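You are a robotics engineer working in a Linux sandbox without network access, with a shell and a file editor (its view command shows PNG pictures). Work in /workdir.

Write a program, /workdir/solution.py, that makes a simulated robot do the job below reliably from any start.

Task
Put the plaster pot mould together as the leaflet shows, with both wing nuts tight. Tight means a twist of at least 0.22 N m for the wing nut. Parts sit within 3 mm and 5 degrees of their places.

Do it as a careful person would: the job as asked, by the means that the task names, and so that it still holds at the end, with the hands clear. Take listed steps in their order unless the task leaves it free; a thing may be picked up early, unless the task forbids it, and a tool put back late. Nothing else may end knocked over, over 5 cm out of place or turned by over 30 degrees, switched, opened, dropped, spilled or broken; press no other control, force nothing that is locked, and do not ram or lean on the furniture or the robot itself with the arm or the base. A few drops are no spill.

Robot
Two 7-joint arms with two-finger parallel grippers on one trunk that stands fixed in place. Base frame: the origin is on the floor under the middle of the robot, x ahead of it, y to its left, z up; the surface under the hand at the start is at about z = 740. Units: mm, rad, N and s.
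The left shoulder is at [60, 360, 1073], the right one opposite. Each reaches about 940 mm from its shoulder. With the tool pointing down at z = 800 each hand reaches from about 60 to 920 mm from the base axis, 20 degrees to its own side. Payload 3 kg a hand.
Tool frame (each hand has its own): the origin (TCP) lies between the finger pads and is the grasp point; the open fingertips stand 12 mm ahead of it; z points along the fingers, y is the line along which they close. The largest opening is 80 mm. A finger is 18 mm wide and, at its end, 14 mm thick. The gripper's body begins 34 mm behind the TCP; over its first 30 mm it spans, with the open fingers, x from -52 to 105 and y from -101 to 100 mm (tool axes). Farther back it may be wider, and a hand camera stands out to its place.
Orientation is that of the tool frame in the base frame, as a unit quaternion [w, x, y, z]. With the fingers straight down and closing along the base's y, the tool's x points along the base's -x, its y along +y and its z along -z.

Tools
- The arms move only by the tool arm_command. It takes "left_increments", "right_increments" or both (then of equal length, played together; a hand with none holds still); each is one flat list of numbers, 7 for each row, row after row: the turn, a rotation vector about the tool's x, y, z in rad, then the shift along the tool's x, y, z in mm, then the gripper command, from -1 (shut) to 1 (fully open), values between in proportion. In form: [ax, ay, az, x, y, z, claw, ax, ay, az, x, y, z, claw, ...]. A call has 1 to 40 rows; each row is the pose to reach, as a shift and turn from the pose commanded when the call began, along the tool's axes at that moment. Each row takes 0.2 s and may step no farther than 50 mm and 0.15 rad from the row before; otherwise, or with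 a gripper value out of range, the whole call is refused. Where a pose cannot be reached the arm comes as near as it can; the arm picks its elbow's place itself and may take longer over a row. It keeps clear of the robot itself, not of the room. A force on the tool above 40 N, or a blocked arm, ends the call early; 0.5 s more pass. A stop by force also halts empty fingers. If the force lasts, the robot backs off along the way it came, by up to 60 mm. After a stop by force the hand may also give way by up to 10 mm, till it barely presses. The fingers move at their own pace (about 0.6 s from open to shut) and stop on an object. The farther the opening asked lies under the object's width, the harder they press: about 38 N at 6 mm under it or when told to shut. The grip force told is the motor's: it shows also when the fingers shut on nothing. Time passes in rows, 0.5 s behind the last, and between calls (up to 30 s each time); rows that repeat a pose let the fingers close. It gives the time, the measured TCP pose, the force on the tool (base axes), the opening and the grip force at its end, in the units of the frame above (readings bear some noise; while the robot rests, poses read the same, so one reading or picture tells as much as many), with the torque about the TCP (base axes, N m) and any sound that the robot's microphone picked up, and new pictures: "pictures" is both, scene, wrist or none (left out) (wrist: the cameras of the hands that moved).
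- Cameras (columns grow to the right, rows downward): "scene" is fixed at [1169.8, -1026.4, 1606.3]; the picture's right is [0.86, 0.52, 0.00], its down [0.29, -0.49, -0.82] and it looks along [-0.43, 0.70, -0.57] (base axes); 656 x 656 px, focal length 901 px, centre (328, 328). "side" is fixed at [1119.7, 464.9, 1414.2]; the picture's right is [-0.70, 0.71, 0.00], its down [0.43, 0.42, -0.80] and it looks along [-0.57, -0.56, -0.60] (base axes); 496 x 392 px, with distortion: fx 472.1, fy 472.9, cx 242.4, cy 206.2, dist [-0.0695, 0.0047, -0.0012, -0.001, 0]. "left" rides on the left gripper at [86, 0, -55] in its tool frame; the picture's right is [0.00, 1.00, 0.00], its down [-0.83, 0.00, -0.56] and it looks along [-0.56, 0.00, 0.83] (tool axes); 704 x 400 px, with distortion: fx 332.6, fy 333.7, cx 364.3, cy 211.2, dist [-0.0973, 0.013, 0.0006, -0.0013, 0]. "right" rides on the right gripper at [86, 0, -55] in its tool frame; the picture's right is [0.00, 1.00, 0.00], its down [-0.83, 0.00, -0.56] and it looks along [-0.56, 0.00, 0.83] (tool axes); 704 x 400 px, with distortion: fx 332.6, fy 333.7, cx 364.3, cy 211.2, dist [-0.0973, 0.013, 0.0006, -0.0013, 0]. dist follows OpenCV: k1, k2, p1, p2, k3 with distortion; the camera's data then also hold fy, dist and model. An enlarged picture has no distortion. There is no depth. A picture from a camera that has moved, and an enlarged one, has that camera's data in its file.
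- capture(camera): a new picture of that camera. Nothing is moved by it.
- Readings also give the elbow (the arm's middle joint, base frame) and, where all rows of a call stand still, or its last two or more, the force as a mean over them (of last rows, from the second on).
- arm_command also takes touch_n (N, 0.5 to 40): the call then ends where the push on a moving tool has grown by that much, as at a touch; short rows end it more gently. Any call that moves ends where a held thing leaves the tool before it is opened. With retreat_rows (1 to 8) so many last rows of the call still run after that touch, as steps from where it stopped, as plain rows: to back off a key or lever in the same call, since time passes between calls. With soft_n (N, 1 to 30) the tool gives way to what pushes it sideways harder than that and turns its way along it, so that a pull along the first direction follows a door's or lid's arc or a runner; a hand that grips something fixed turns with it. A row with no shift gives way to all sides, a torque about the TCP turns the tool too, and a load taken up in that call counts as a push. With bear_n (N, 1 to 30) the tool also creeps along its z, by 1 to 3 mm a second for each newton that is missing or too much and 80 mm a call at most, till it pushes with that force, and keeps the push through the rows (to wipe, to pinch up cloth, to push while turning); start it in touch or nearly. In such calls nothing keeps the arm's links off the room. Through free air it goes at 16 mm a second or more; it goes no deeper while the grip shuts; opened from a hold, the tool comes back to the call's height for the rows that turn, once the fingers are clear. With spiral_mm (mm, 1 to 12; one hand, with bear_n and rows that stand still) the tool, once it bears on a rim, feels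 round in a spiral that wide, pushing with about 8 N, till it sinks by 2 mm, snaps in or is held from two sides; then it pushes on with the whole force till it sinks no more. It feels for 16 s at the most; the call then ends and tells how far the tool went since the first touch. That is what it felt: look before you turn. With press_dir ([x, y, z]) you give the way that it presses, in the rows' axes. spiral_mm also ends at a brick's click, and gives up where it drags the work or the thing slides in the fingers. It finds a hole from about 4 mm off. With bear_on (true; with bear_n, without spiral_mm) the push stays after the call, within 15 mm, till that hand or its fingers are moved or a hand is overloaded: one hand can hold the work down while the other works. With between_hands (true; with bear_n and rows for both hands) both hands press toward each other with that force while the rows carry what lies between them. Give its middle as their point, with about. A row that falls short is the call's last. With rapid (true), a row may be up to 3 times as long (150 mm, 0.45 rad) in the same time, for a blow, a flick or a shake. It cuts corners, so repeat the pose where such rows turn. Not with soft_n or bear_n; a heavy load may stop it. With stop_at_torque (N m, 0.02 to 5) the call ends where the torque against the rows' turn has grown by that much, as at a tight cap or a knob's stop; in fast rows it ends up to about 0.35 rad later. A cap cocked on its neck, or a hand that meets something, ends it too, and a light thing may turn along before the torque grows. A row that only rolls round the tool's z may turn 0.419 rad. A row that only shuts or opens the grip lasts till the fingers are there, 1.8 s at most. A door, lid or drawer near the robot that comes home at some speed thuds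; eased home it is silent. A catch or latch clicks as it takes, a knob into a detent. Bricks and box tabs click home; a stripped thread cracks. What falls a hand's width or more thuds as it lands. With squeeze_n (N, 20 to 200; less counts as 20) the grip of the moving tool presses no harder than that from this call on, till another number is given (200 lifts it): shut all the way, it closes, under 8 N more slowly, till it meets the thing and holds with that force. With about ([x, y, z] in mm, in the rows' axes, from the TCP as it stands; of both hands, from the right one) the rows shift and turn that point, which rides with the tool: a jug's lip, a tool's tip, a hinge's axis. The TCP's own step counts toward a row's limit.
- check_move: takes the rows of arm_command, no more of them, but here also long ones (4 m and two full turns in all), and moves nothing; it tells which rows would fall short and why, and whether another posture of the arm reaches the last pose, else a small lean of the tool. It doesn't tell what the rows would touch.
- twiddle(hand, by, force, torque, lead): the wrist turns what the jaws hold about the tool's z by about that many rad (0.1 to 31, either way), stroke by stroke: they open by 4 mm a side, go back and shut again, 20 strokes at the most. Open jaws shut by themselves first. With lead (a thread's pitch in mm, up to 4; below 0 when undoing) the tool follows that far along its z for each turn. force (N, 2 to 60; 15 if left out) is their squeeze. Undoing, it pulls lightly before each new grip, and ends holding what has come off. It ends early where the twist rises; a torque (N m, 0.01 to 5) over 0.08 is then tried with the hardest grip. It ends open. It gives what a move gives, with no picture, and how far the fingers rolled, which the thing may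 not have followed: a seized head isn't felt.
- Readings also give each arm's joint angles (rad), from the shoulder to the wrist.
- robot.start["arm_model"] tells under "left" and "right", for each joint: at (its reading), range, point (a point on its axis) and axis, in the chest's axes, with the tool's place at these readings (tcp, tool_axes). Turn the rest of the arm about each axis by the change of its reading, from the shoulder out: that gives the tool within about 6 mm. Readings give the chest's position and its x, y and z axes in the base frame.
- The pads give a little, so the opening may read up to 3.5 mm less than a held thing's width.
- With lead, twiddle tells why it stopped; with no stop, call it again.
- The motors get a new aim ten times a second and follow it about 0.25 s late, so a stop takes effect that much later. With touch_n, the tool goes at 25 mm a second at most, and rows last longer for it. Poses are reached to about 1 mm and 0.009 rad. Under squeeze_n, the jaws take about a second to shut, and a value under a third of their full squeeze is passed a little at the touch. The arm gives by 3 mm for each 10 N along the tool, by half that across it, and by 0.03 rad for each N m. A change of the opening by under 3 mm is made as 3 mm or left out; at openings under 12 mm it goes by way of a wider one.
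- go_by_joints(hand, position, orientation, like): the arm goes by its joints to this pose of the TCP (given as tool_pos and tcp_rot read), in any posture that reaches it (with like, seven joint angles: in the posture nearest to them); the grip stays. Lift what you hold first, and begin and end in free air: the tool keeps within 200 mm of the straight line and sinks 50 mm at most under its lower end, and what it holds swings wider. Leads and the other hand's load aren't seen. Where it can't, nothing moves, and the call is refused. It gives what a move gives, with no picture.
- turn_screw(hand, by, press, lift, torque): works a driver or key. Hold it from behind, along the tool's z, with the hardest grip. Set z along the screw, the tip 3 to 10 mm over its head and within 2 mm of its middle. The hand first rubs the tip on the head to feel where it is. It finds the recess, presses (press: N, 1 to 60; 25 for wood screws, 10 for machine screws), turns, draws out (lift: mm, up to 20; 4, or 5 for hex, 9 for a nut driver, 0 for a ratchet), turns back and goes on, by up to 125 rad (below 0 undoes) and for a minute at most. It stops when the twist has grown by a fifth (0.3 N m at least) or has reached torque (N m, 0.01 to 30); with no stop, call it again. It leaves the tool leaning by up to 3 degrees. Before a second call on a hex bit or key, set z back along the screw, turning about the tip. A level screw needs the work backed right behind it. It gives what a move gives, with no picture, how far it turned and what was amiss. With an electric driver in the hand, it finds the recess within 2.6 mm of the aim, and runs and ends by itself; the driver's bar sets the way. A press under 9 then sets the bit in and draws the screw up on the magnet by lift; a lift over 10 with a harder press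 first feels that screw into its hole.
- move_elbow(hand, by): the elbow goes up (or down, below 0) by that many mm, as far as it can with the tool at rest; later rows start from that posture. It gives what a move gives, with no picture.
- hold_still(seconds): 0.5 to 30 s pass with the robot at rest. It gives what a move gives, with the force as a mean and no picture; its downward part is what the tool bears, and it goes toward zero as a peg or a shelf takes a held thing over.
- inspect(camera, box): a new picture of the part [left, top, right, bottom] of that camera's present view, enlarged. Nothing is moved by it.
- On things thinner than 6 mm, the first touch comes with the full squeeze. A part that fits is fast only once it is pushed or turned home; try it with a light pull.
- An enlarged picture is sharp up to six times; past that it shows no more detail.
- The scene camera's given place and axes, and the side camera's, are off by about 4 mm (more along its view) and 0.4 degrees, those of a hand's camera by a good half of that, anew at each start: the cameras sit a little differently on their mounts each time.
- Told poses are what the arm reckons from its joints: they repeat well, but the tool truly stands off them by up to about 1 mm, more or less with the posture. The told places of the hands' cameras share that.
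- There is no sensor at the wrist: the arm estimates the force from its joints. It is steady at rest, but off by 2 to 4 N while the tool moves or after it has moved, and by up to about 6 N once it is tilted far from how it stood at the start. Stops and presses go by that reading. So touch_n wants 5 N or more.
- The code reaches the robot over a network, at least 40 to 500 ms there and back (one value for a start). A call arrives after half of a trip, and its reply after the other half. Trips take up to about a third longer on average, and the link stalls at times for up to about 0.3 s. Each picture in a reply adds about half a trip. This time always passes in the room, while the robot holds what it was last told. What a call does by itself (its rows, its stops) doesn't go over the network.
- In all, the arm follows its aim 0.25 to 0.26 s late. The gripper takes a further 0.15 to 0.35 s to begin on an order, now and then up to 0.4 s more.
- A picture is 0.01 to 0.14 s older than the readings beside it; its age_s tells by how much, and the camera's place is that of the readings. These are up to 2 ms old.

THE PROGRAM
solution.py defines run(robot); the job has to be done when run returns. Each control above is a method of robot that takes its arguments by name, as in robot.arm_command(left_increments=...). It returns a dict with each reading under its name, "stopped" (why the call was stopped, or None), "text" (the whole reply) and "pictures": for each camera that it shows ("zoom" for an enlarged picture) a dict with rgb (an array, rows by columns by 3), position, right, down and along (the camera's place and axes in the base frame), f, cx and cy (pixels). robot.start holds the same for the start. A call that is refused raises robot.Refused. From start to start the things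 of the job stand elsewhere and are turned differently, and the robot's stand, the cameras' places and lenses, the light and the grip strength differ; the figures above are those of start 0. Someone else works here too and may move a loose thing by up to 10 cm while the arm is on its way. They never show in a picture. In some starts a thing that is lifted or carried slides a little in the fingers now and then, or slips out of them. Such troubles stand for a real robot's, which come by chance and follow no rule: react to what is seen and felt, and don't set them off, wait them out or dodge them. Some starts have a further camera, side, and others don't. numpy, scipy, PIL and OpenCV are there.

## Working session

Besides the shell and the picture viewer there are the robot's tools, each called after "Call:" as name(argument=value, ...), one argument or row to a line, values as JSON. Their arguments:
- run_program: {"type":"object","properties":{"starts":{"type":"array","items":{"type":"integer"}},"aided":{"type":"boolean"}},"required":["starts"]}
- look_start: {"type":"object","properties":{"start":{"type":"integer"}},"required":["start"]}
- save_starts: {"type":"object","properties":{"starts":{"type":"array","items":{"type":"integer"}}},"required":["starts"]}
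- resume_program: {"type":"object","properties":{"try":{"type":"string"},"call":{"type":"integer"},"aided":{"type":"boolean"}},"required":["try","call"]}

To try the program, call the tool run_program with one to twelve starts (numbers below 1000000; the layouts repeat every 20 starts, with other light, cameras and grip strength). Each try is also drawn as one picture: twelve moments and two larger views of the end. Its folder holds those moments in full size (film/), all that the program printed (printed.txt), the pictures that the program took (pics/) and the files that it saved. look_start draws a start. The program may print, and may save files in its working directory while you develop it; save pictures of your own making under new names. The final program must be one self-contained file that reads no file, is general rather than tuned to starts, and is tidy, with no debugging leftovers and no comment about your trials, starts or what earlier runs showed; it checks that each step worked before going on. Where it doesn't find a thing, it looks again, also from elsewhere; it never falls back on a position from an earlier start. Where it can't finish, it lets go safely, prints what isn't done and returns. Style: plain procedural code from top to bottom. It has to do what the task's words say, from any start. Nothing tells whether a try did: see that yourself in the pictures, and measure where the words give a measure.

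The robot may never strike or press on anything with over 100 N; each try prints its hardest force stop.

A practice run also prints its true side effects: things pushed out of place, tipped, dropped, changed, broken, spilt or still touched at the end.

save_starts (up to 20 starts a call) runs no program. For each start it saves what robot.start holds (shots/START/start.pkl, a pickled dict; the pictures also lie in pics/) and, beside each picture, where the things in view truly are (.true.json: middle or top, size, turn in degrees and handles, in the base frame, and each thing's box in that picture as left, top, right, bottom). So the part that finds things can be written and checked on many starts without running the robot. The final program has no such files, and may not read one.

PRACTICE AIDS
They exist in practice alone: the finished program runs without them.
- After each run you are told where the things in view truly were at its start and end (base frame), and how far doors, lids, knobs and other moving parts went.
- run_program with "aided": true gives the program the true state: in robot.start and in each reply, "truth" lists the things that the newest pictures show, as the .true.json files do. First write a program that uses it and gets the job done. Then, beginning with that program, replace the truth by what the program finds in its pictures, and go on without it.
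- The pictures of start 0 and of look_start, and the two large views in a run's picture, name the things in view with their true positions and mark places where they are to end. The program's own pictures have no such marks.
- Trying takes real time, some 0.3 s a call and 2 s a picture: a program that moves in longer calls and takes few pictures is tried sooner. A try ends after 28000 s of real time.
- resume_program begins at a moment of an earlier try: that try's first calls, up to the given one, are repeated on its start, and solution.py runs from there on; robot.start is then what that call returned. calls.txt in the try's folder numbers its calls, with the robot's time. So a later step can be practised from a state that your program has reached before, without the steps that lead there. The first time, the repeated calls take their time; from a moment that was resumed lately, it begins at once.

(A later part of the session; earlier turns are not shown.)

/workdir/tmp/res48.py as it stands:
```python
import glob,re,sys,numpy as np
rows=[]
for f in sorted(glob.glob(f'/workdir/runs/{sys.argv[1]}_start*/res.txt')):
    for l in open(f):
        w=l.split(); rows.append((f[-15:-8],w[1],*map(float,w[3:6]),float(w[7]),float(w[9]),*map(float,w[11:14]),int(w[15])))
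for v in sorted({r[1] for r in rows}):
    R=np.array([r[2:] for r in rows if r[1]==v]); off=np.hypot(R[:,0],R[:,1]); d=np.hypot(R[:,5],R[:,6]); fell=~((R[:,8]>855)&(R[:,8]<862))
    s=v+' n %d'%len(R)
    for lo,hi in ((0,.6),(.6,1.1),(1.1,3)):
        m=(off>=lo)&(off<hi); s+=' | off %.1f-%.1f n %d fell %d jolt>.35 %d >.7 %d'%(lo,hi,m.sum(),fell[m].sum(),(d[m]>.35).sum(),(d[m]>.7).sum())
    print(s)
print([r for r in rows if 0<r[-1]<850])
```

Call:
run_program(
  starts=[21,24,29,31,35,37,56,51,45,59],
  aided=true,
)

```text
start 21: the program ran to its end; ended at 1887 s after 1595 calls; force stops 0; side effects: mould nut0 is still touched; picture: runs/049_start21/film.png
truly, at the start (base frame, mm): mould base middle [630.0, 0.0, 794.0], turned 89.0 degrees; plaster foot piece middle [594.0, -240.0, 763.0], turned 89.0 degrees; drain pin middle [637.0, -361.0, 755.0], turned -99.0 degrees; plaster side piece middle [488.0, -269.0, 775.0], turned -100.0 degrees; drain pin middle [714.0, -332.0, 755.0], turned 25.0 degrees; plaster side piece middle [611.0, 288.0, 775.0], turned 98.0 degrees; pouring plate middle [531.0, 277.0, 767.0], turned 98.0 degrees; wing nut middle [674.0, 215.0, 760.0], turned -156.0 degrees; wing nut middle [667.0, 275.0, 760.0], turned -109.0 degrees; ware board middle [589.0, -240.0, 752.0], turned 89.0 degrees; leaflet middle [316.0, -41.0, 873.0], turned 91.0 degrees; ware board middle [606.0, 288.0, 750.0], turned 98.0 degrees
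truly, at the end (base frame, mm): mould base middle [624.0, 32.0, 794.0], turned 96.0 degrees; plaster foot piece middle [624.0, 32.0, 774.0], turned 96.0 degrees; drain pin middle [626.0, 8.0, 785.0], turned 64.0 degrees; plaster side piece middle [488.0, -269.0, 775.0], turned -100.0 degrees; drain pin middle [618.0, 26.0, 788.0], turned 131.0 degrees; plaster side piece middle [611.0, 288.0, 775.0], turned 98.0 degrees; pouring plate middle [531.0, 277.0, 767.0], turned 98.0 degrees; wing nut middle [616.0, 111.0, 865.0], turned -115.0 degrees; wing nut middle [667.0, 275.0, 760.0], turned -109.0 degrees; ware board middle [606.0, 288.0, 750.0], turned 98.0 degrees; leaflet middle [316.0, -41.0, 873.0], turned 91.0 degrees; ware board middle [589.0, -240.0, 752.0], turned 89.0 degrees
truly, parts that move: pink mailer left inner wall turns from 90 (shut) to 0 (open) degrees: 0 at the start, 0 to 0 on the way, 0 at the end; pink mailer left wall top turns from 90 (shut) to 0 (open) degrees: 0 at the start, 0 to 0 on the way, 0 at the end
end  89

start 24: the program ran to its end; ended at 603 s after 283 calls; force stops 0; side effects: none; picture: runs/049_start24/film.png
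truly, at the start (base frame, mm): mould base middle [656.0, 71.0, 794.0], turned 11.0 degrees; plaster foot piece middle [649.0, 396.0, 763.0], turned -47.0 degrees; drain pin middle [554.0, 365.0, 764.0], turned 10.0 degrees; plaster side piece middle [762.0, 374.0, 775.0], turned -113.0 degrees; drain pin middle [529.0, 256.0, 755.0], turned -146.0 degrees; plaster side piece middle [574.0, -246.0, 775.0], turned -9.0 degrees; pouring plate middle [722.0, -170.0, 767.0], turned -78.0 degrees; wing nut middle [575.0, -134.0, 760.0], turned 106.0 degrees; wing nut middle [616.0, -347.0, 751.0], turned 83.0 degrees; ware board middle [648.0, -185.0, 750.0], turned -78.0 degrees; ware board middle [660.0, 300.0, 752.0], turned -90.0 degrees; tea towel middle [633.0, -504.0, 758.0], its own corners [[626.0, -491.0, 741.0], [580.0, -596.0, 745.0], [589.0, -589.0, 754.0], [741.0, -428.0, 741.0]], 30% lying open
truly, at the end (base frame, mm): mould base middle [655.0, 72.0, 794.0], turned 10.0 degrees; plaster foot piece middle [656.0, 72.0, 774.0], turned 10.0 degrees; drain pin middle [648.0, 67.0, 788.0], turned 99.0 degrees; plaster side piece middle [762.0, 374.0, 775.0], turned -113.0 degrees; drain pin middle [683.0, 58.0, 788.0], turned -158.0 degrees; plaster side piece middle [574.0, -246.0, 775.0], turned -9.0 degrees; pouring plate middle [722.0, -170.0, 767.0], turned -78.0 degrees; wing nut middle [577.0, 57.0, 859.0], turned -124.0 degrees; wing nut middle [616.0, -347.0, 751.0], turned 83.0 degrees; tea towel middle [633.0, -504.0, 758.0], its own corners [[626.0, -491.0, 741.0], [580.0, -596.0, 745.0], [589.0, -589.0, 754.0], [741.0, -428.0, 741.0]], 30% lying open; ware board middle [648.0, -185.0, 750.0], turned -78.0 degrees; pink mailer left inner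 wall middle [410.0, -693.0, 741.0], turned to 0.0 degrees (shut 90.0, open 0.0); ware board middle [660.0, 300.0, 752.0], turned -90.0 degrees; leaflet middle [924.0, -20.0, 873.0], turned -92.0 degrees
truly, parts that move: pink mailer left inner wall turns from 90 (shut) to 0 (open) degrees: 0 at the start, 0 to 0 on the way, 0 at the end
end the pin is nowhere to be seen 3

start 29: the program ran to its end; ended at 555 s after 263 calls; force stops 0; side effects: none; picture: runs/049_start29/film.png
truly, at the start (base frame, mm): mould base middle [610.0, 20.0, 794.0], turned 151.0 degrees; plaster foot piece middle [657.0, 289.0, 763.0], turned -93.0 degrees; drain pin middle [562.0, 370.0, 764.0], turned 82.0 degrees; plaster side piece middle [742.0, 257.0, 775.0], turned -102.0 degrees; drain pin middle [556.0, 239.0, 764.0], turned -164.0 degrees; plaster side piece middle [645.0, -229.0, 775.0], turned -92.0 degrees; pouring plate middle [725.0, -231.0, 767.0], turned -92.0 degrees; wing nut middle [586.0, -255.0, 760.0], turned -10.0 degrees; wing nut middle [529.0, -328.0, 760.0], turned 49.0 degrees; ware board middle [650.0, -229.0, 750.0], turned -92.0 degrees; ware board middle [662.0, 289.0, 752.0], turned -93.0 degrees; tea towel middle [633.0, -504.0, 758.0], its own corners [[626.0, -490.0, 741.0], [580.0, -596.0, 745.0], [589.0, -589.0, 754.0], [742.0, -428.0, 741.0]], 30% lying open
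truly, at the end (base frame, mm): mould base middle [610.0, 20.0, 794.0], turned 151.0 degrees; plaster foot piece middle [610.0, 20.0, 774.0], turned 151.0 degrees; drain pin middle [581.0, 20.0, 788.0], turned 150.0 degrees; plaster side piece middle [742.0, 257.0, 775.0], turned -102.0 degrees; drain pin middle [610.0, 24.0, 788.0], turned 31.0 degrees; plaster side piece middle [645.0, -229.0, 775.0], turned -92.0 degrees; pouring plate middle [725.0, -231.0, 767.0], turned -92.0 degrees; wing nut middle [540.0, 59.0, 859.0], turned -148.0 degrees; wing nut middle [529.0, -328.0, 760.0], turned 49.0 degrees; tea towel middle [633.0, -504.0, 758.0], its own corners [[626.0, -490.0, 741.0], [580.0, -596.0, 745.0], [589.0, -589.0, 754.0], [742.0, -428.0, 741.0]], 30% lying open; ware board middle [650.0, -229.0, 750.0], turned -92.0 degrees; pink mailer left inner wall middle [410.0, -693.0, 741.0], turned to 0.0 degrees (shut 90.0, open 0.0); ware board middle [662.0, 289.0, 752.0], turned -93.0 degrees
truly, parts that move: pink mailer left inner wall turns from 90 (shut) to 0 (open) degrees: 0 at the start, 0 to 0 on the way, 0 at the end; pink mailer left wall top turns from 90 (shut) to 0 (open) degrees: 0 at the start, 0 to 0 on the way, 0 at the end; pink mailer left outer wall turns from 90 (shut) to 0 (open) degrees: -0 at the start, -0 to -0 on the way, -0 at the end; pink mailer left back ear turns from 90 (shut) to 0 (open) degrees: 0 at the start, 0 to 0 on the way, 0 at the end; pink mailer left lid wing turns from 90 (shut) to 0 (open) degrees: 0 at the start, 0 to 0 on the way, 0 at the end
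end the pin is nowhere to be seen 1

start 31: the program ran to its end; ended at 2037 s after 1582 calls; force stops 0; side effects: mould nut1 is still touched; picture: runs/049_start31/film.png
truly, at the start (base frame, mm): mould base middle [633.0, 39.0, 794.0], turned -150.0 degrees; plaster foot piece middle [640.0, 289.0, 763.0], turned -92.0 degrees; drain pin middle [595.0, 410.0, 755.0], turned -96.0 degrees; plaster side piece middle [726.0, 315.0, 775.0], turned -99.0 degrees; drain pin middle [774.0, 320.0, 755.0], turned 20.0 degrees; plaster side piece middle [644.0, -194.0, 775.0], turned 87.0 degrees; pouring plate middle [738.0, -216.0, 767.0], turned -91.0 degrees; wing nut middle [653.0, -316.0, 760.0], turned 156.0 degrees; wing nut middle [569.0, -144.0, 760.0], turned 106.0 degrees; ware board middle [663.0, -215.0, 750.0], turned -91.0 degrees; ware board middle [645.0, 289.0, 752.0], turned -92.0 degrees
truly, at the end (base frame, mm): mould base middle [594.0, 40.0, 794.0], turned -160.0 degrees; plaster foot piece middle [594.0, 40.0, 774.0], turned -160.0 degrees; drain pin middle [571.0, 32.0, 785.0], turned -120.0 degrees; plaster side piece middle [726.0, 315.0, 775.0], turned -99.0 degrees; drain pin middle [627.0, 61.0, 788.0], turned -98.0 degrees; plaster side piece middle [644.0, -194.0, 775.0], turned 87.0 degrees; pouring plate middle [738.0, -216.0, 767.0], turned -91.0 degrees; wing nut middle [653.0, -316.0, 760.0], turned 156.0 degrees; wing nut middle [519.0, 13.0, 866.0], turned -145.0 degrees; ware board middle [663.0, -215.0, 750.0], turned -91.0 degrees; ware board middle [645.0, 289.0, 752.0], turned -92.0 degrees; tea towel middle [633.0, -504.0, 758.0], its own corners [[626.0, -490.0, 741.0], [580.0, -596.0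, 745.0], [589.0, -589.0, 754.0], [742.0, -428.0, 741.0]], 30% lying open; leaflet middle [911.0, 46.0, 873.0], turned -87.0 degrees; pink mailer left inner wall middle [410.0, -693.0, 741.0], turned to 0.0 degrees (shut 90.0, open 0.0); pink mailer left wall top middle [410.0, -728.0, 741.0], turned to 0.0 degrees (shut 90.0, open 0.0); pink mailer left outer wall middle [410.0, -764.0, 741.0], turned to -0.0 degrees (shut 90.0, open 0.0)
truly, parts that move: pink mailer left inner wall turns from 90 (shut) to 0 (open) degrees: 0 at the start, 0 to 0 on the way, 0 at the end; pink mailer left wall top turns from 90 (shut) to 0 (open) degrees: 0 at the start, 0 to 0 on the way, 0 at the end; pink mailer left outer wall turns from 90 (shut) to 0 (open) degrees: -0 at the start, -0 to -0 on the way, -0 at the end
end  91

start 35: the program ran to its end; ended at 1231 s after 557 calls; force stops 0; side effects: none; picture: runs/049_start35/film.png
truly, at the start (base frame, mm): mould base middle [665.0, -27.0, 794.0], turned -180.0 degrees; plaster foot piece middle [639.0, 243.0, 763.0], turned -85.0 degrees; drain pin middle [662.0, 340.0, 764.0], turned 16.0 degrees; plaster side piece middle [719.0, 250.0, 775.0], turned 95.0 degrees; drain pin middle [681.0, 164.0, 764.0], turned 89.0 degrees; plaster side piece middle [632.0, -196.0, 775.0], turned -108.0 degrees; pouring plate middle [735.0, -260.0, 767.0], turned -90.0 degrees; wing nut middle [541.0, -223.0, 760.0], turned -76.0 degrees; wing nut middle [543.0, -401.0, 751.0], turned -177.0 degrees; ware board middle [644.0, 244.0, 752.0], turned -85.0 degrees; ware board middle [660.0, -260.0, 750.0], turned -90.0 degrees; tea towel middle [633.0, -554.0, 758.0], its own corners [[626.0, -541.0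, 741.0], [580.0, -646.0, 745.0], [589.0, -639.0, 754.0], [741.0, -478.0, 741.0]], 30% lying open
truly, at the end (base frame, mm): mould base middle [663.0, -30.0, 794.0], turned -179.0 degrees; plaster foot piece middle [662.0, -29.0, 774.0], turned 1.0 degrees; drain pin middle [665.0, -31.0, 788.0], turned -160.0 degrees; plaster side piece middle [559.0, 147.0, 762.0], turned 88.0 degrees; drain pin middle [638.0, -30.0, 785.0], turned 175.0 degrees; plaster side piece middle [632.0, -196.0, 775.0], turned -108.0 degrees; pouring plate middle [735.0, -260.0, 767.0], turned -90.0 degrees; wing nut middle [541.0, -223.0, 760.0], turned -76.0 degrees; wing nut middle [583.0, -31.0, 859.0], turned -148.0 degrees; ware board middle [643.0, 257.0, 752.0], turned -89.0 degrees; leaflet middle [900.0, -21.0, 873.0], turned -90.0 degrees
truly, parts that move: pink mailer left inner wall turns from 90 (shut) to 0 (open) degrees: 0 at the start, 0 to 0 on the way, 0 at the end; pink mailer left wall top turns from 90 (shut) to 0 (open) degrees: 0 at the start, 0 to 0 on the way, 0 at the end; pink mailer left back ear turns from 90 (shut) to 0 (open) degrees: 0 at the start, 0 to 0 on the way, 0 at the end; pink mailer left outer wall turns from 90 (shut) to 0 (open) degrees: -0 at the start, -0 to -0 on the way, -0 at the end; pink mailer left lid wing turns from 90 (shut) to 0 (open) degrees: 0 at the start, 0 to 0 on the way, 0 at the end
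end the pin is nowhere to be seen 4

start 37: the program ran to its end; ended at 513 s after 237 calls; force stops 0; side effects: none; picture: runs/049_start37/film.png
truly, at the start (base frame, mm): mould base middle [666.0, 134.0, 794.0], turned -88.0 degrees; plaster foot piece middle [655.0, 400.0, 763.0], turned -90.0 degrees; drain pin middle [718.0, 438.0, 764.0], turned 160.0 degrees; plaster side piece middle [752.0, 323.0, 775.0], turned 76.0 degrees; drain pin middle [647.0, 481.0, 764.0], turned 172.0 degrees; plaster side piece middle [655.0, -110.0, 775.0], turned -90.0 degrees; pouring plate middle [735.0, -110.0, 767.0], turned -90.0 degrees; wing nut middle [618.0, -251.0, 751.0], turned 131.0 degrees; wing nut middle [546.0, -101.0, 760.0], turned -170.0 degrees; ware board middle [660.0, 400.0, 752.0], turned -90.0 degrees; leaflet middle [899.0, 265.0, 873.0], turned -91.0 degrees; ware board middle [660.0, -110.0, 750.0], turned -90.0 degrees
truly, at the end (base frame, mm): mould base middle [667.0, 134.0, 794.0], turned -88.0 degrees; plaster foot piece middle [667.0, 134.0, 774.0], turned -89.0 degrees; drain pin middle [664.0, 174.0, 788.0], turned -170.0 degrees; plaster side piece middle [752.0, 323.0, 775.0], turned 77.0 degrees; drain pin middle [649.0, 103.0, 788.0], turned 125.0 degrees; plaster side piece middle [655.0, -110.0, 775.0], turned -90.0 degrees; pouring plate middle [735.0, -110.0, 767.0], turned -90.0 degrees; wing nut middle [669.0, 54.0, 859.0], turned -147.0 degrees; wing nut middle [546.0, -101.0, 760.0], turned -170.0 degrees; tea towel middle [633.0, -404.0, 758.0], its own corners [[626.0, -391.0, 741.0], [580.0, -496.0, 745.0], [589.0, -489.0, 754.0], [741.0, -328.0, 741.0]], 30% lying open; ware board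 middle [660.0, -110.0, 750.0], turned -90.0 degrees; ware board middle [660.0, 400.0, 752.0], turned -90.0 degrees; pink mailer left lid wing middle [581.0, -684.0, 741.0], turned to 0.0 degrees (shut 90.0, open 0.0); pink mailer left inner wall middle [410.0, -593.0, 741.0], turned to 0.0 degrees (shut 90.0, open 0.0)
truly, parts that move: pink mailer left inner wall turns from 90 (shut) to 0 (open) degrees: 0 at the start, 0 to 0 on the way, 0 at the end; pink mailer left wall top turns from 90 (shut) to 0 (open) degrees: 0 at the start, 0 to 0 on the way, 0 at the end; pink mailer left outer wall turns from 90 (shut) to 0 (open) degrees: -0 at the start, -0 to -0 on the way, -0 at the end; pink mailer left back ear turns from 90 (shut) to 0 (open) degrees: 0 at the start, 0 to 0 on the way, 0 at the end; pink mailer left lid wing turns from 90 (shut) to 0 (open) degrees: 0 at the start, 0 to 0 on the way, 0 at the end
end the pin is nowhere to be seen 0

start 56: the program ran to its end; ended at 789 s after 378 calls; force stops 0; side effects: none; picture: runs/049_start56/film.png
truly, at the start (base frame, mm): mould base middle [691.0, 52.0, 794.0], turned -30.0 degrees; plaster foot piece middle [705.0, 300.0, 763.0], turned -90.0 degrees; drain pin middle [602.0, 285.0, 764.0], turned -4.0 degrees; plaster side piece middle [785.0, 300.0, 775.0], turned 90.0 degrees; drain pin middle [740.0, 410.0, 755.0], turned -95.0 degrees; plaster side piece middle [666.0, -268.0, 775.0], turned -166.0 degrees; pouring plate middle [785.0, -210.0, 767.0], turned -90.0 degrees; wing nut middle [531.0, -192.0, 751.0], turned -102.0 degrees; wing nut middle [635.0, -140.0, 760.0], turned 0.0 degrees; ware board middle [710.0, 300.0, 752.0], turned -90.0 degrees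; ware board middle [710.0, -210.0, 750.0], turned -90.0 degrees
truly, at the end (base frame, mm): 
truly, parts that move: pink mailer left inner wall turns from 90 (shut) to 0 (open) degrees: 0 at the start, 0 to 0 on the way, 0 at the end; pink mailer left wall top turns from 90 (shut) to 0 (open) degrees: 0 at the start, 0 to 0 on the way, 0 at the end; pink mailer left outer wall turns from 90 (shut) to 0 (open) degrees: -0 at the start, -0 to -0 on the way, -0 at the end
end it went wrong too often 3

start 51: the program ran to its end; ended at 1090 s after 576 calls; force stops 0; side effects: none; picture: runs/049_start51/film.png
truly, at the start (base frame, mm): mould base middle [633.0, 39.0, 794.0], turned -150.0 degrees; plaster foot piece middle [640.0, 289.0, 763.0], turned -92.0 degrees; drain pin middle [595.0, 410.0, 755.0], turned -96.0 degrees; plaster side piece middle [726.0, 315.0, 775.0], turned -99.0 degrees; drain pin middle [774.0, 320.0, 755.0], turned 20.0 degrees; plaster side piece middle [644.0, -194.0, 775.0], turned 87.0 degrees; pouring plate middle [738.0, -216.0, 767.0], turned -91.0 degrees; wing nut middle [653.0, -316.0, 760.0], turned 156.0 degrees; wing nut middle [569.0, -144.0, 760.0], turned 106.0 degrees; ware board middle [645.0, 289.0, 752.0], turned -92.0 degrees; ware board middle [663.0, -215.0, 750.0], turned -91.0 degrees; leaflet middle [911.0, 46.0, 873.0], turned -87.0 degrees
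truly, at the end (base frame, mm): mould base middle [625.0, 29.0, 794.0], turned -149.0 degrees; plaster foot piece middle [624.0, 29.0, 774.0], turned -150.0 degrees; drain pin middle [635.0, 35.0, 788.0], turned 146.0 degrees; plaster side piece middle [726.0, 315.0, 775.0], turned -99.0 degrees; drain pin middle [604.0, 17.0, 785.0], turned -143.0 degrees; plaster side piece middle [644.0, -194.0, 775.0], turned 87.0 degrees; pouring plate middle [738.0, -216.0, 767.0], turned -91.0 degrees; wing nut middle [556.0, -12.0, 859.0], turned 35.0 degrees; wing nut middle [569.0, -144.0, 760.0], turned 106.0 degrees; tea towel middle [633.0, -504.0, 758.0], its own corners [[626.0, -490.0, 741.0], [580.0, -596.0, 745.0], [589.0, -589.0, 754.0], [742.0, -428.0, 741.0]], 30% lying open; ware board middle [663.0, -215.0, 750.0], turned -91.0 degrees; ware board middle [645.0, 289.0, 752.0], turned -92.0 degrees
truly, parts that move: pink mailer left inner wall turns from 90 (shut) to 0 (open) degrees: 0 at the start, 0 to 0 on the way, 0 at the end; pink mailer left outer wall turns from 90 (shut) to 0 (open) degrees: -0 at the start, -0 to -0 on the way, -0 at the end; pink mailer left back ear turns from 90 (shut) to 0 (open) degrees: 0 at the start, 0 to 0 on the way, 0 at the end
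end the pin is nowhere to be seen 18

start 45: the program ran to its end; ended at 1078 s after 659 calls; force stops 0; side effects: none; picture: runs/049_start45/film.png
truly, at the start (base frame, mm): mould base middle [650.0, 60.0, 794.0], turned -37.0 degrees; plaster foot piece middle [655.0, 300.0, 763.0], turned -90.0 degrees; drain pin middle [541.0, 337.0, 764.0], turned -172.0 degrees; plaster side piece middle [757.0, 290.0, 775.0], turned -100.0 degrees; drain pin middle [608.0, 390.0, 764.0], turned 58.0 degrees; plaster side piece middle [552.0, -301.0, 775.0], turned -117.0 degrees; pouring plate middle [734.0, -203.0, 767.0], turned -91.0 degrees; wing nut middle [653.0, -188.0, 760.0], turned -105.0 degrees; wing nut middle [708.0, -345.0, 751.0], turned 145.0 degrees; ware board middle [659.0, -201.0, 750.0], turned -91.0 degrees; ware board middle [660.0, 300.0, 752.0], turned -90.0 degrees; leaflet middle [928.0, 2.0, 873.0], turned -88.0 degrees
truly, at the end (base frame, mm): mould base middle [646.0, 62.0, 794.0], turned -35.0 degrees; plaster foot piece middle [646.0, 62.0, 774.0], turned -35.0 degrees; drain pin middle [627.0, 76.0, 785.0], turned 6.0 degrees; plaster side piece middle [757.0, 290.0, 775.0], turned -100.0 degrees; drain pin middle [643.0, 52.0, 788.0], turned 85.0 degrees; plaster side piece middle [552.0, -301.0, 775.0], turned -117.0 degrees; pouring plate middle [734.0, -203.0, 767.0], turned -91.0 degrees; wing nut middle [653.0, -189.0, 760.0], turned -105.0 degrees; wing nut middle [581.0, 108.0, 859.0], turned -141.0 degrees; tea towel middle [633.0, -504.0, 758.0], its own corners [[626.0, -491.0, 741.0], [580.0, -596.0, 745.0], [589.0, -589.0, 754.0], [741.0, -428.0, 741.0]], 30% lying open; ware board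 middle [659.0, -202.0, 750.0], turned -91.0 degrees; pink mailer left lid wing middle [581.0, -784.0, 741.0], turned to 0.0 degrees (shut 90.0, open 0.0); pink mailer left inner wall middle [410.0, -693.0, 741.0], turned to 0.0 degrees (shut 90.0, open 0.0); pink mailer left back ear middle [495.0, -776.0, 741.0], turned to 0.0 degrees (shut 90.0, open 0.0); ware board middle [660.0, 300.0, 752.0], turned -90.0 degrees; pink mailer left wall top middle [410.0, -728.0, 741.0], turned to 0.0 degrees (shut 90.0, open 0.0)
truly, parts that move: pink mailer left inner wall turns from 90 (shut) to 0 (open) degrees: 0 at the start, 0 to 0 on the way, 0 at the end; pink mailer left outer wall turns from 90 (shut) to 0 (open) degrees: -0 at the start, -0 to -0 on the way, -0 at the end; pink mailer left back ear turns from 90 (shut) to 0 (open) degrees: 0 at the start, 0 to 0 on the way, 0 at the end; pink mailer left lid wing turns from 90 (shut) to 0 (open) degrees: 0 at the start, 0 to 0 on the way, 0 at the end; pink mailer left front ear turns from 90 (shut) to 0 (open) degrees: -0 at the start, -0 to -0 on the way, -0 at the end; pink mailer left wall top turns from 90 (shut) to 0 (open) degrees: 0 at the start, 0 to 0 on the way, 0 at the end
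end the pin is nowhere to be seen 19

start 59: the program ran to its end; ended at 862 s after 406 calls; force stops 0; side effects: none; picture: runs/049_start59/film.png
truly, at the start (base frame, mm): mould base middle [693.0, 3.0, 794.0], turned 147.0 degrees; plaster foot piece middle [656.0, 363.0, 761.0], turned 170.0 degrees; drain pin middle [678.0, 229.0, 764.0], turned -49.0 degrees; plaster side piece middle [825.0, 274.0, 775.0], turned -146.0 degrees; drain pin middle [738.0, 264.0, 764.0], turned -78.0 degrees; plaster side piece middle [705.0, -260.0, 775.0], turned -90.0 degrees; pouring plate middle [785.0, -260.0, 767.0], turned -90.0 degrees; wing nut middle [618.0, -364.0, 760.0], turned 3.0 degrees; wing nut middle [649.0, -263.0, 760.0], turned 26.0 degrees; ware board middle [710.0, -260.0, 750.0], turned -90.0 degrees; ware board middle [710.0, 250.0, 752.0], turned -90.0 degrees
truly, at the end (base frame, mm): mould base middle [690.0, 4.0, 794.0], turned 147.0 degrees; plaster foot piece middle [690.0, 4.0, 774.0], turned 147.0 degrees; drain pin middle [689.0, -20.0, 788.0], turned 119.0 degrees; plaster side piece middle [825.0, 274.0, 775.0], turned -146.0 degrees; drain pin middle [671.0, 1.0, 788.0], turned 0.0 degrees; plaster side piece middle [705.0, -260.0, 775.0], turned -90.0 degrees; pouring plate middle [785.0, -260.0, 767.0], turned -90.0 degrees; wing nut middle [618.0, -364.0, 760.0], turned 3.0 degrees; wing nut middle [623.0, 47.0, 859.0], turned 27.0 degrees; tea towel middle [683.0, -554.0, 758.0], its own corners [[676.0, -540.0, 741.0], [630.0, -646.0, 745.0], [639.0, -639.0, 754.0], [792.0, -478.0, 741.0]], 30% lying open; ware board middle [710.0, -260.0, 750.0], turned -90.0 degrees; leaflet middle [978.0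, -69.0, 873.0], turned -91.0 degrees; pink mailer left lid wing middle [631.0, -834.0, 741.0], turned to 0.0 degrees (shut 90.0, open 0.0); pink mailer left inner wall middle [460.0, -743.0, 741.0], turned to 0.0 degrees (shut 90.0, open 0.0)
truly, parts that move: pink mailer left inner wall turns from 90 (shut) to 0 (open) degrees: 0 at the start, 0 to 0 on the way, 0 at the end; pink mailer left wall top turns from 90 (shut) to 0 (open) degrees: 0 at the start, 0 to 0 on the way, 0 at the end; pink mailer left lid wing turns from 90 (shut) to 0 (open) degrees: 0 at the start, 0 to 0 on the way, 0 at the end; pink mailer left back ear turns from 90 (shut) to 0 (open) degrees: 0 at the start, 0 to 0 on the way, 0 at the end
end the pin is nowhere to be seen 2
```

```bash
cd /workdir; python3 tmp/res48.py 049; for s in 21 24 29 31 35 37 56 51 45 59; do echo "== $s"; awk '{ if ($18!=$19 || $19!=$20 || (NR>1 && $18<last)) print (NR>1 && $18<last ? "LIFT " : "") $0; last=$20}' runs/049_start$s/res.txt | cut -c1-150; done
```

```text
P n 84 | off 0.0-0.6 n 65 fell 0 jolt>.35 30 >.7 9 | off 0.6-1.1 n 19 fell 0 jolt>.35 14 >.7 5 | off 1.1-3.0 n 0 fell 0 jolt>.35 0 >.7 0
Q n 79 | off 0.0-0.6 n 72 fell 0 jolt>.35 28 >.7 1 | off 0.6-1.1 n 7 fell 0 jolt>.35 5 >.7 2 | off 1.1-3.0 n 0 fell 0 jolt>.35 0 >.7 0
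R n 75 | off 0.0-0.6 n 64 fell 0 jolt>.35 27 >.7 5 | off 0.6-1.1 n 10 fell 0 jolt>.35 6 >.7 3 | off 1.1-3.0 n 1 fell 0 jolt>.35 1 >.7 0
[]
== 21
LIFT 8 R off -0.02 0.40 -0.65 gap 16.3 in 17.2 d 0.06 -0.24 0.04 z 859 pins 1 1 1 e 0.07 0.08 0.05 off0 -0.33 0.34 2.65 gap1 16.3 Fz 1.3
== 24
LIFT 3 P off -0.01 -0.13 -0.24 gap 17.3 in 14.4 d 0.08 0.44 -0.01 z 859 pins 0 0 0 e 0.03 -0.02 -0.01 off0 -0.02 0.24 2.46 gap1 17.3 Fz -1.6
== 29
LIFT 1 Q off 0.55 -0.33 -0.08 gap 17.3 in 14.6 d 0.43 -0.11 0.03 z 859 pins 0 0 0 e -0.01 0.03 -0.01 off0 0.41 -0.14 3.82 gap1 17.3 Fz 1.6
== 31
LIFT 48 P off -0.14 -0.12 0.17 gap 17.4 in 14.0 d 0.16 0.01 -0.01 z 859 pins 1 1 1 e 0.00 -0.10 0.01 off0 -0.38 -0.39 2.97 gap1 17.2 Fz -0.4
== 35
3 P off 0.51 0.60 -0.01 gap 17.5 in 14.2 d -0.08 -1.16 -0.10 z 859 pins 2 0 0 e -0.01 0.10 0.01 off0 -0.74 -0.10 3.19 gap1 17.5 Fz 0.0
== 37
0 P off 0.01 0.07 0.36 gap 16.1 in 18.0 d 0.10 0.60 0.10 z 859 pins 2 0 0 e 0.17 -0.06 -0.05 off0 0.27 0.49 2.56 gap1 16.1 Fz -0.2
== 56
0 P off 0.11 -0.32 -0.43 gap 16.8 in 15.8 d 0.70 -0.27 0.40 z 859 pins 2 1 1 e -0.02 -0.09 0.01 off0 0.27 -0.33 2.77 gap1 16.8 Fz 2.3
3 P off -0.31 0.19 -0.35 gap 17.0 in 14.9 d -0.26 0.54 0.45 z 859 pins 1 0 0 e -0.22 -0.17 -0.47 off0 -0.46 -0.14 2.45 gap1 16.8 Fz 1.3
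== 51
LIFT 7 Q off -0.08 -0.10 0.23 gap 17.4 in 14.8 d 0.44 0.08 0.07 z 859 pins 1 1 1 e -0.04 -0.10 -0.09 off0 0.29 -0.37 3.23 gap1 17.4 Fz 5.4
14 R off -0.55 0.01 -0.27 gap 17.1 in 14.8 d 0.95 -0.10 0.12 z 859 pins 1 0 1 e -0.59 -0.42 0.22 off0 -0.32 -0.01 2.53 gap1 17.1 Fz 2.7
18 P off -0.21 -0.06 0.14 gap 17.2 in 14.3 d 1.06 0.13 -0.04 z 859 pins 1 0 0 e -0.03 -0.01 -0.00 off0 0.10 -0.47 2.94 gap1 17.1 Fz 3.7
== 45
LIFT 2 R off -0.10 0.20 -0.72 gap 17.1 in 15.0 d 0.05 -0.21 0.25 z 859 pins 1 1 1 e 0.04 -0.12 -0.04 off0 0.46 0.45 2.67 gap1 17.0 Fz 1.3
LIFT 19 Q off -0.30 -0.06 -0.33 gap 17.4 in 14.4 d 0.12 -0.40 -0.10 z 859 pins 0 0 0 e -0.21 0.25 -0.05 off0 -0.11 0.17 3.27 gap1 17.4 Fz 3.0
== 59
LIFT 1 Q off 0.33 0.09 0.37 gap 17.1 in 15.1 d -0.04 -0.33 0.53 z 859 pins 0 0 0 e 0.09 -0.29 -0.29 off0 -0.08 -0.29 2.67 gap1 17.1 Fz 3.9
```

```bash
cd /workdir && ls && wc -l src/*.py && cat build.sh && cat src/60_nuts.py
```

```text
__pycache__
build.sh
devlib.py
dimfit.py
exp1.py
exp2.py
exp3.py
exp4.py
exp5.py
exp6.py
exp7.py
exp_common.py
exp_d.py
exp_f.py
exp_grip.py
exp_k.py
exp_n.py
exp_pop.py
exp_r.py
exp_r2.py
exp_t.py
exp_u.py
gridview.py
lg.sh
montage.py
offl.py
old
padfit.py
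pics
runs
shots
solution.py
src
start0
surveys
t_b2.py
t_base.py
t_c.py
t_col.py
t_d2.py
t_d3.py
t_det.py
t_lay.py
t_m.py
t_p2.py
t_p3.py
t_plan.py
t_post.py
t_post2.py
tmp
  210 src/10_geometry.py
   82 src/15_models.py
  128 src/20_vision.py
  176 src/30_robot.py
  182 src/35_map.py
  181 src/37_search.py
  190 src/40_plan.py
  131 src/50_moves.py
  132 src/55_survey.py
  160 src/58_handling.py
  217 src/60_nuts.py
  236 src/90_main.py
 2025 total
#!/bin/bash
# build.sh            -> full program;  build.sh exp.py -> library + experiment (later defs override)
cd /workdir; cat src/*.py "$@" > solution.py; python3 -c "import ast;ast.parse(open('solution.py').read())"


# ---------------------------------------------------------------- the wing nuts

PITCH, THREAD_START, NUT_GRIP = 1.25, 7.5, 14.8

# The twist to tighten to, in N m; it is well over the 0.22 asked for, because the arm only estimates it.
FIRM = 0.32

# A nut is spun by its wings with the fingers loosely round its boss, so that the arm can't drag the mould. It is
# tightened with them shut on its boss, since loose fingers snap back under load. For each of these grips: how far
# from square the hand takes it, and how far from square the fingers meet the wings; the opening asked, and expected.
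SPINNING = {"lead": 0.25, "bearing": 0.77, "asked": 24.0, "width": 24.0}
CLAMPING = {"lead": 0.5, "bearing": 0.5, "asked": 0.0, "width": 17.0}
WINGS_FREE = 56.0

# The openings by which a nut is let go; opened at once, the pads would flick it off the stud.
EASING = (15.5, 19.0, SPINNING["asked"])


def height_of(nut):
    """How high a nut on its stud is above the plate."""
    return nut["place"][2, 3] - NUT_LEVEL


def note_on_stud(nut, pose):
    """Takes a nut's height and turn from a pose, and the rest from its stud."""
    seen = inverse(cell["base"]["pose"]) @ pose
    nut["place"] = shift([np.sign(seen[0, 3]) * STUD_X, 0, seen[2, 3]]) @ turn(Z * yaw_of(seen))
    nut["pose"] = cell["base"]["pose"] @ nut["place"]


def found_on_stud(nut, view):
    """Fits a nut on its stud to a view, if need be at any height and turn. Tells whether the view shows it there."""
    views, stud = [view] if view else [], shift(-Z * height_of(nut)) @ nut["pose"]
    expected = [nut["pose"] @ turn(Z * lag) for lag in (0, -0.25, 0.25)]
    anyhow = [stud @ shift(Z * height) @ turn(Z * k * np.pi / 12) for height in (1, 4, 7, 10) for k in range(12)]
    fits = []
    for guesses in (expected, anyhow):
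        fits += [fit(MODELS["nut"], guess, views, 2.5, spread=(0.3, 0.3, 2, 0.01, 0.01, 0.15)) for guess in guesses]
        pose, quality = max(fits, key=lambda result: result[1])
        if quality > 0.5:
            break
    note("nut", dict(nut, pose=pose), views, q=quality, n=len(fits), high=pose[2, 3] - stud[2, 3],
         off=pose[:2, 3] - nut["pose"][:2, 3], lag=wrapped(yaw_of(pose) - yaw_of(nut["pose"]), np.pi))
    if quality < 0.4 or np.linalg.norm(pose[:2, 3] - stud[:2, 3]) > 2.5:
        return False
    note_on_stud(nut, pose)
    return True


def is_on_stud(nut):
    """Looks whether a nut that was put on a stud is still there; if not, it counts as loose again."""
    if "place" in nut and not any(found_on_stud(nut, view) for view in views_of(nut)):
        del nut["place"]
    return "place" in nut


def see_nut(hand, nut):
    """Measures the height and the turn of a nut on its stud, and where the mould now stands."""
    view = take_view(hand, carry(nut["pose"], box((-36, 36), (-36, 36), (-8, 22))))
    if not refit_mould([view], moves=[turn_about(nut["pose"][:3, 3], -Z * spin) for spin in (0.05, 0.1, 0.17, 0.25)]):
        raise Setback("the mould is no longer where it was")
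    if not found_on_stud(nut, view):
        raise Setback("a wing nut isn't to be seen on its stud")
    # The mould follows the fingers, so they keep to one axis rather than to each new sighting.
    if "axis" not in nut or np.linalg.norm(nut["axis"] - nut["pose"][:2, 3]) > 2.5:
        nut["axis"] = nut["pose"][:2, 3].copy()


def room_to_turn(hand, tools, way=1):
    """About how far the wrist can turn a nut on (way 1) or back (way -1) from each of these tool poses."""
    return way * HANDED[hand] * rolls_for(hand, tools) + 2.5


def stroke_start(hand, nut, grip, way=1):
    """The tool pose across a nut's boss, a little short of its wings, from which the wrist has room for half a turn."""
    level = nut["pose"][2, 3] + NUT_GRIP - min(height_of(nut), 0)
    tools = [shift([*nut.get("axis", nut["pose"][:2, 3]), level]) @ turn(Z * yaw) @ DOWN
             for yaw in yaw_of(nut["pose"]) - way * grip["lead"] + np.array([0, np.pi])]
    return tools[np.abs(room_to_turn(hand, tools, way) - 3.8).argmin()]


def regrip(hand, nut, grip, way=1):
    """Opens the fingers clear of a nut's wings, turns back round it and takes this grip on its boss."""
    start = stroke_start(hand, nut, grip, way)
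    back = np.subtract(*room_to_turn(hand, [aim_of(hand), start]))
    poses = [aim_of(hand)] * 2 + [*straight(aim_of(hand), start @ turn(-Z * back)), *rolled(start @ turn(-Z * back), back), start]
    stopped = play(hand, poses + [start] * 2, [WINGS_FREE] * len(poses) + [grip["asked"]] * 2)
    if stopped or abs(opening_of(hand) - grip["width"]) > 4:
        note("regrip", hand=hand)
        raise Setback("the fingers missed the wing nut")


def turn_nut(hand, nut, grip, angle, step, sink=0.0, **options):
    """Turns a nut that is in this grip on, or back, by so much at most, pressing on it with an aim that is lower by sink.

    Gives the reason for a stop, if there was one.
    """
    way, start = np.sign(angle), yaw_of(tool_pose(hand) @ DOWN)
    slack = max(grip["bearing"] + way * wrapped(start - yaw_of(nut["pose"]), np.pi), 0)
    roll = min(abs(angle) + slack, room_to_turn(hand, [tool_pose(hand)], way)[0])
    *poses, last = rolled(aim_of(hand), way * roll, step)
    stopped = play(hand, [shift(-Z * sink) @ pose for pose in poses] + [last], **options)
    turned = way * max(roll / 2 + wrapped(way * (start - yaw_of(tool_pose(hand) @ DOWN)) - roll / 2) - slack, 0)
    note_on_stud(nut, shift(-Z * PITCH * turned / (2 * np.pi)) @ nut["pose"] @ turn(-Z * turned))
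    note("stroke", hand=hand, turned=turned, high=height_of(nut), s=stopped and stopped[-40:], e=tool_pose(hand)[:2, 3] - nut["axis"])
    return stopped


def twist_let_go(hand):
    """Opens the fingers and gives the twist that they bore; while the arm rests, the error of its estimate stays the same."""
    loaded = cell["readings"][hand + "_wrist_torque"][2]
    set_opening(hand, WINGS_FREE)
    return loaded - cell["readings"][hand + "_wrist_torque"][2]


def start_thread(hand, place):
    """Lets the held nut slide onto the tip of a stud between loose fingers, and gives it its first turn."""
    nut, spins = cell["load"], spins_of(place, 24)
    place = spins[np.abs(room_to_turn(hand, [tool_for(cell["base"]["pose"] @ spin) for spin in spins]) - 4.7).argmin()]
    bring_over(hand, place, first=True)
    for _ in range(3):
        bring_over(hand, place)
        if np.linalg.norm((nut["pose"] - cell["base"]["pose"] @ place)[:2, 3]) < 0.8:
            break
    settle_at(hand, tool_for(cell["base"]["pose"] @ place @ shift(APPROACHES["nut"][2])))
    note("drop", nut, hand=hand, off=(nut["pose"] - cell["base"]["pose"] @ place)[:3, 3])
    cell["load"], nut["hand"] = None, hand
    for opening in EASING:
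        set_opening(hand, opening)
    note_on_stud(nut, cell["base"]["pose"] @ place)
    nut["axis"] = nut["pose"][:2, 3].copy()
    turn_nut(hand, nut, SPINNING, 1.0, 0.12)
    turn_nut(hand, nut, SPINNING, 3.0, 0.25)


def run_down(nut, leave=0.6):
    """Turns a nut down its stud till it is so high above the plate, and sees that it follows."""
    hand, stalls = nut["hand"], 0
    see_nut(hand, nut)
    while height_of(nut) > leave + 0.15:
        before = height_of(nut)
        for _ in range(1 if before > 6 else 3):
            left = (height_of(nut) - leave) / PITCH * 2 * np.pi
            if left > 0.5:
                regrip(hand, nut, SPINNING)
                if turn_nut(hand, nut, SPINNING, min(left, np.pi), 0.4):
                    raise Setback("a wing nut jams on its stud")
        expected = height_of(nut)
        see_nut(hand, nut)
        stalls = stalls + 1 if height_of(nut) - expected > max(0.45, 0.6 * (before - expected)) else 0
        if stalls > 2:
            raise Setback("a wing nut doesn't run down its stud")


def reach_nut(nut, grip):
    """Brings the open fingers down round a nut on its stud."""
    hand = nut["hand"]
    nut.pop("axis", None)
    travel(hand, shift(Z * 28) @ stroke_start(hand, nut, grip), WINGS_FREE)
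    see_nut(hand, nut)
    settle_at(hand, shift(Z * 22) @ stroke_start(hand, nut, grip))
    if press_to(hand, stroke_start(hand, nut, grip), step=5) > 2.5:
        raise Setback("the fingers don't get round the wing nut")
    del nut["axis"]


def tighten(nut, undo=0.0):
    """Turns a nut on till it resists firmly, and back again by undo. Gives how far it turned on."""
    hand, turned, near = nut["hand"], 0.0, True
    reach_nut(nut, CLAMPING)
    try:
        see_nut(hand, nut)
        for _ in range(30):
            regrip(hand, nut, CLAMPING)
            before, heading = yaw_of(nut["place"]), yaw_of(cell["base"]["pose"])
            angle, limit = (0.2, 2.5 * FIRM) if near else (0.8, 0.8 * FIRM)
            stopped = turn_nut(hand, nut, CLAMPING, angle, 0.04, stop_at_torque=limit)
            twist = twist_let_go(hand)
            see_nut(hand, nut)
            gained, spun = wrapped(before - yaw_of(nut["place"]), np.pi), wrapped(heading - yaw_of(cell["base"]["pose"]))
            turned, near = turned + gained, stopped or twist > FIRM / 3 or gained < angle - 0.07
            note("tighten", hand=hand, stop=bool(stopped), twist=twist, turned=turned, spun=spun)
            if twist > FIRM or spun > 0.05:
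                break
        else:
            raise Setback("a wing nut doesn't get tight")
        if undo:
            regrip(hand, nut, CLAMPING, -1)
            turn_nut(hand, nut, CLAMPING, -undo, 0.1)
            see_nut(hand, nut)
        return turned
    finally:
        draw_off(hand, WINGS_FREE)


def unscrew(nut):
    """Turns a nut back till it is off its thread; while it is tight, the hand holds the mould down with it."""
    hand = nut["hand"]
    reach_nut(nut, CLAMPING)
    try:
        see_nut(hand, nut)
        regrip(hand, nut, CLAMPING, -1)
        turn_nut(hand, nut, CLAMPING, -2.0, 0.05, sink=4)
        spare = 3
        for _ in range(20):
            see_nut(hand, nut)
            spare -= height_of(nut) > THREAD_START - 1.1
            if spare < 0:
                return
            regrip(hand, nut, SPINNING, -1)
            if turn_nut(hand, nut, SPINNING, -np.pi, 0.4):
                break
        raise Setback("a wing nut doesn't come up its stud")
    finally:
        draw_off(hand, WINGS_FREE)
```

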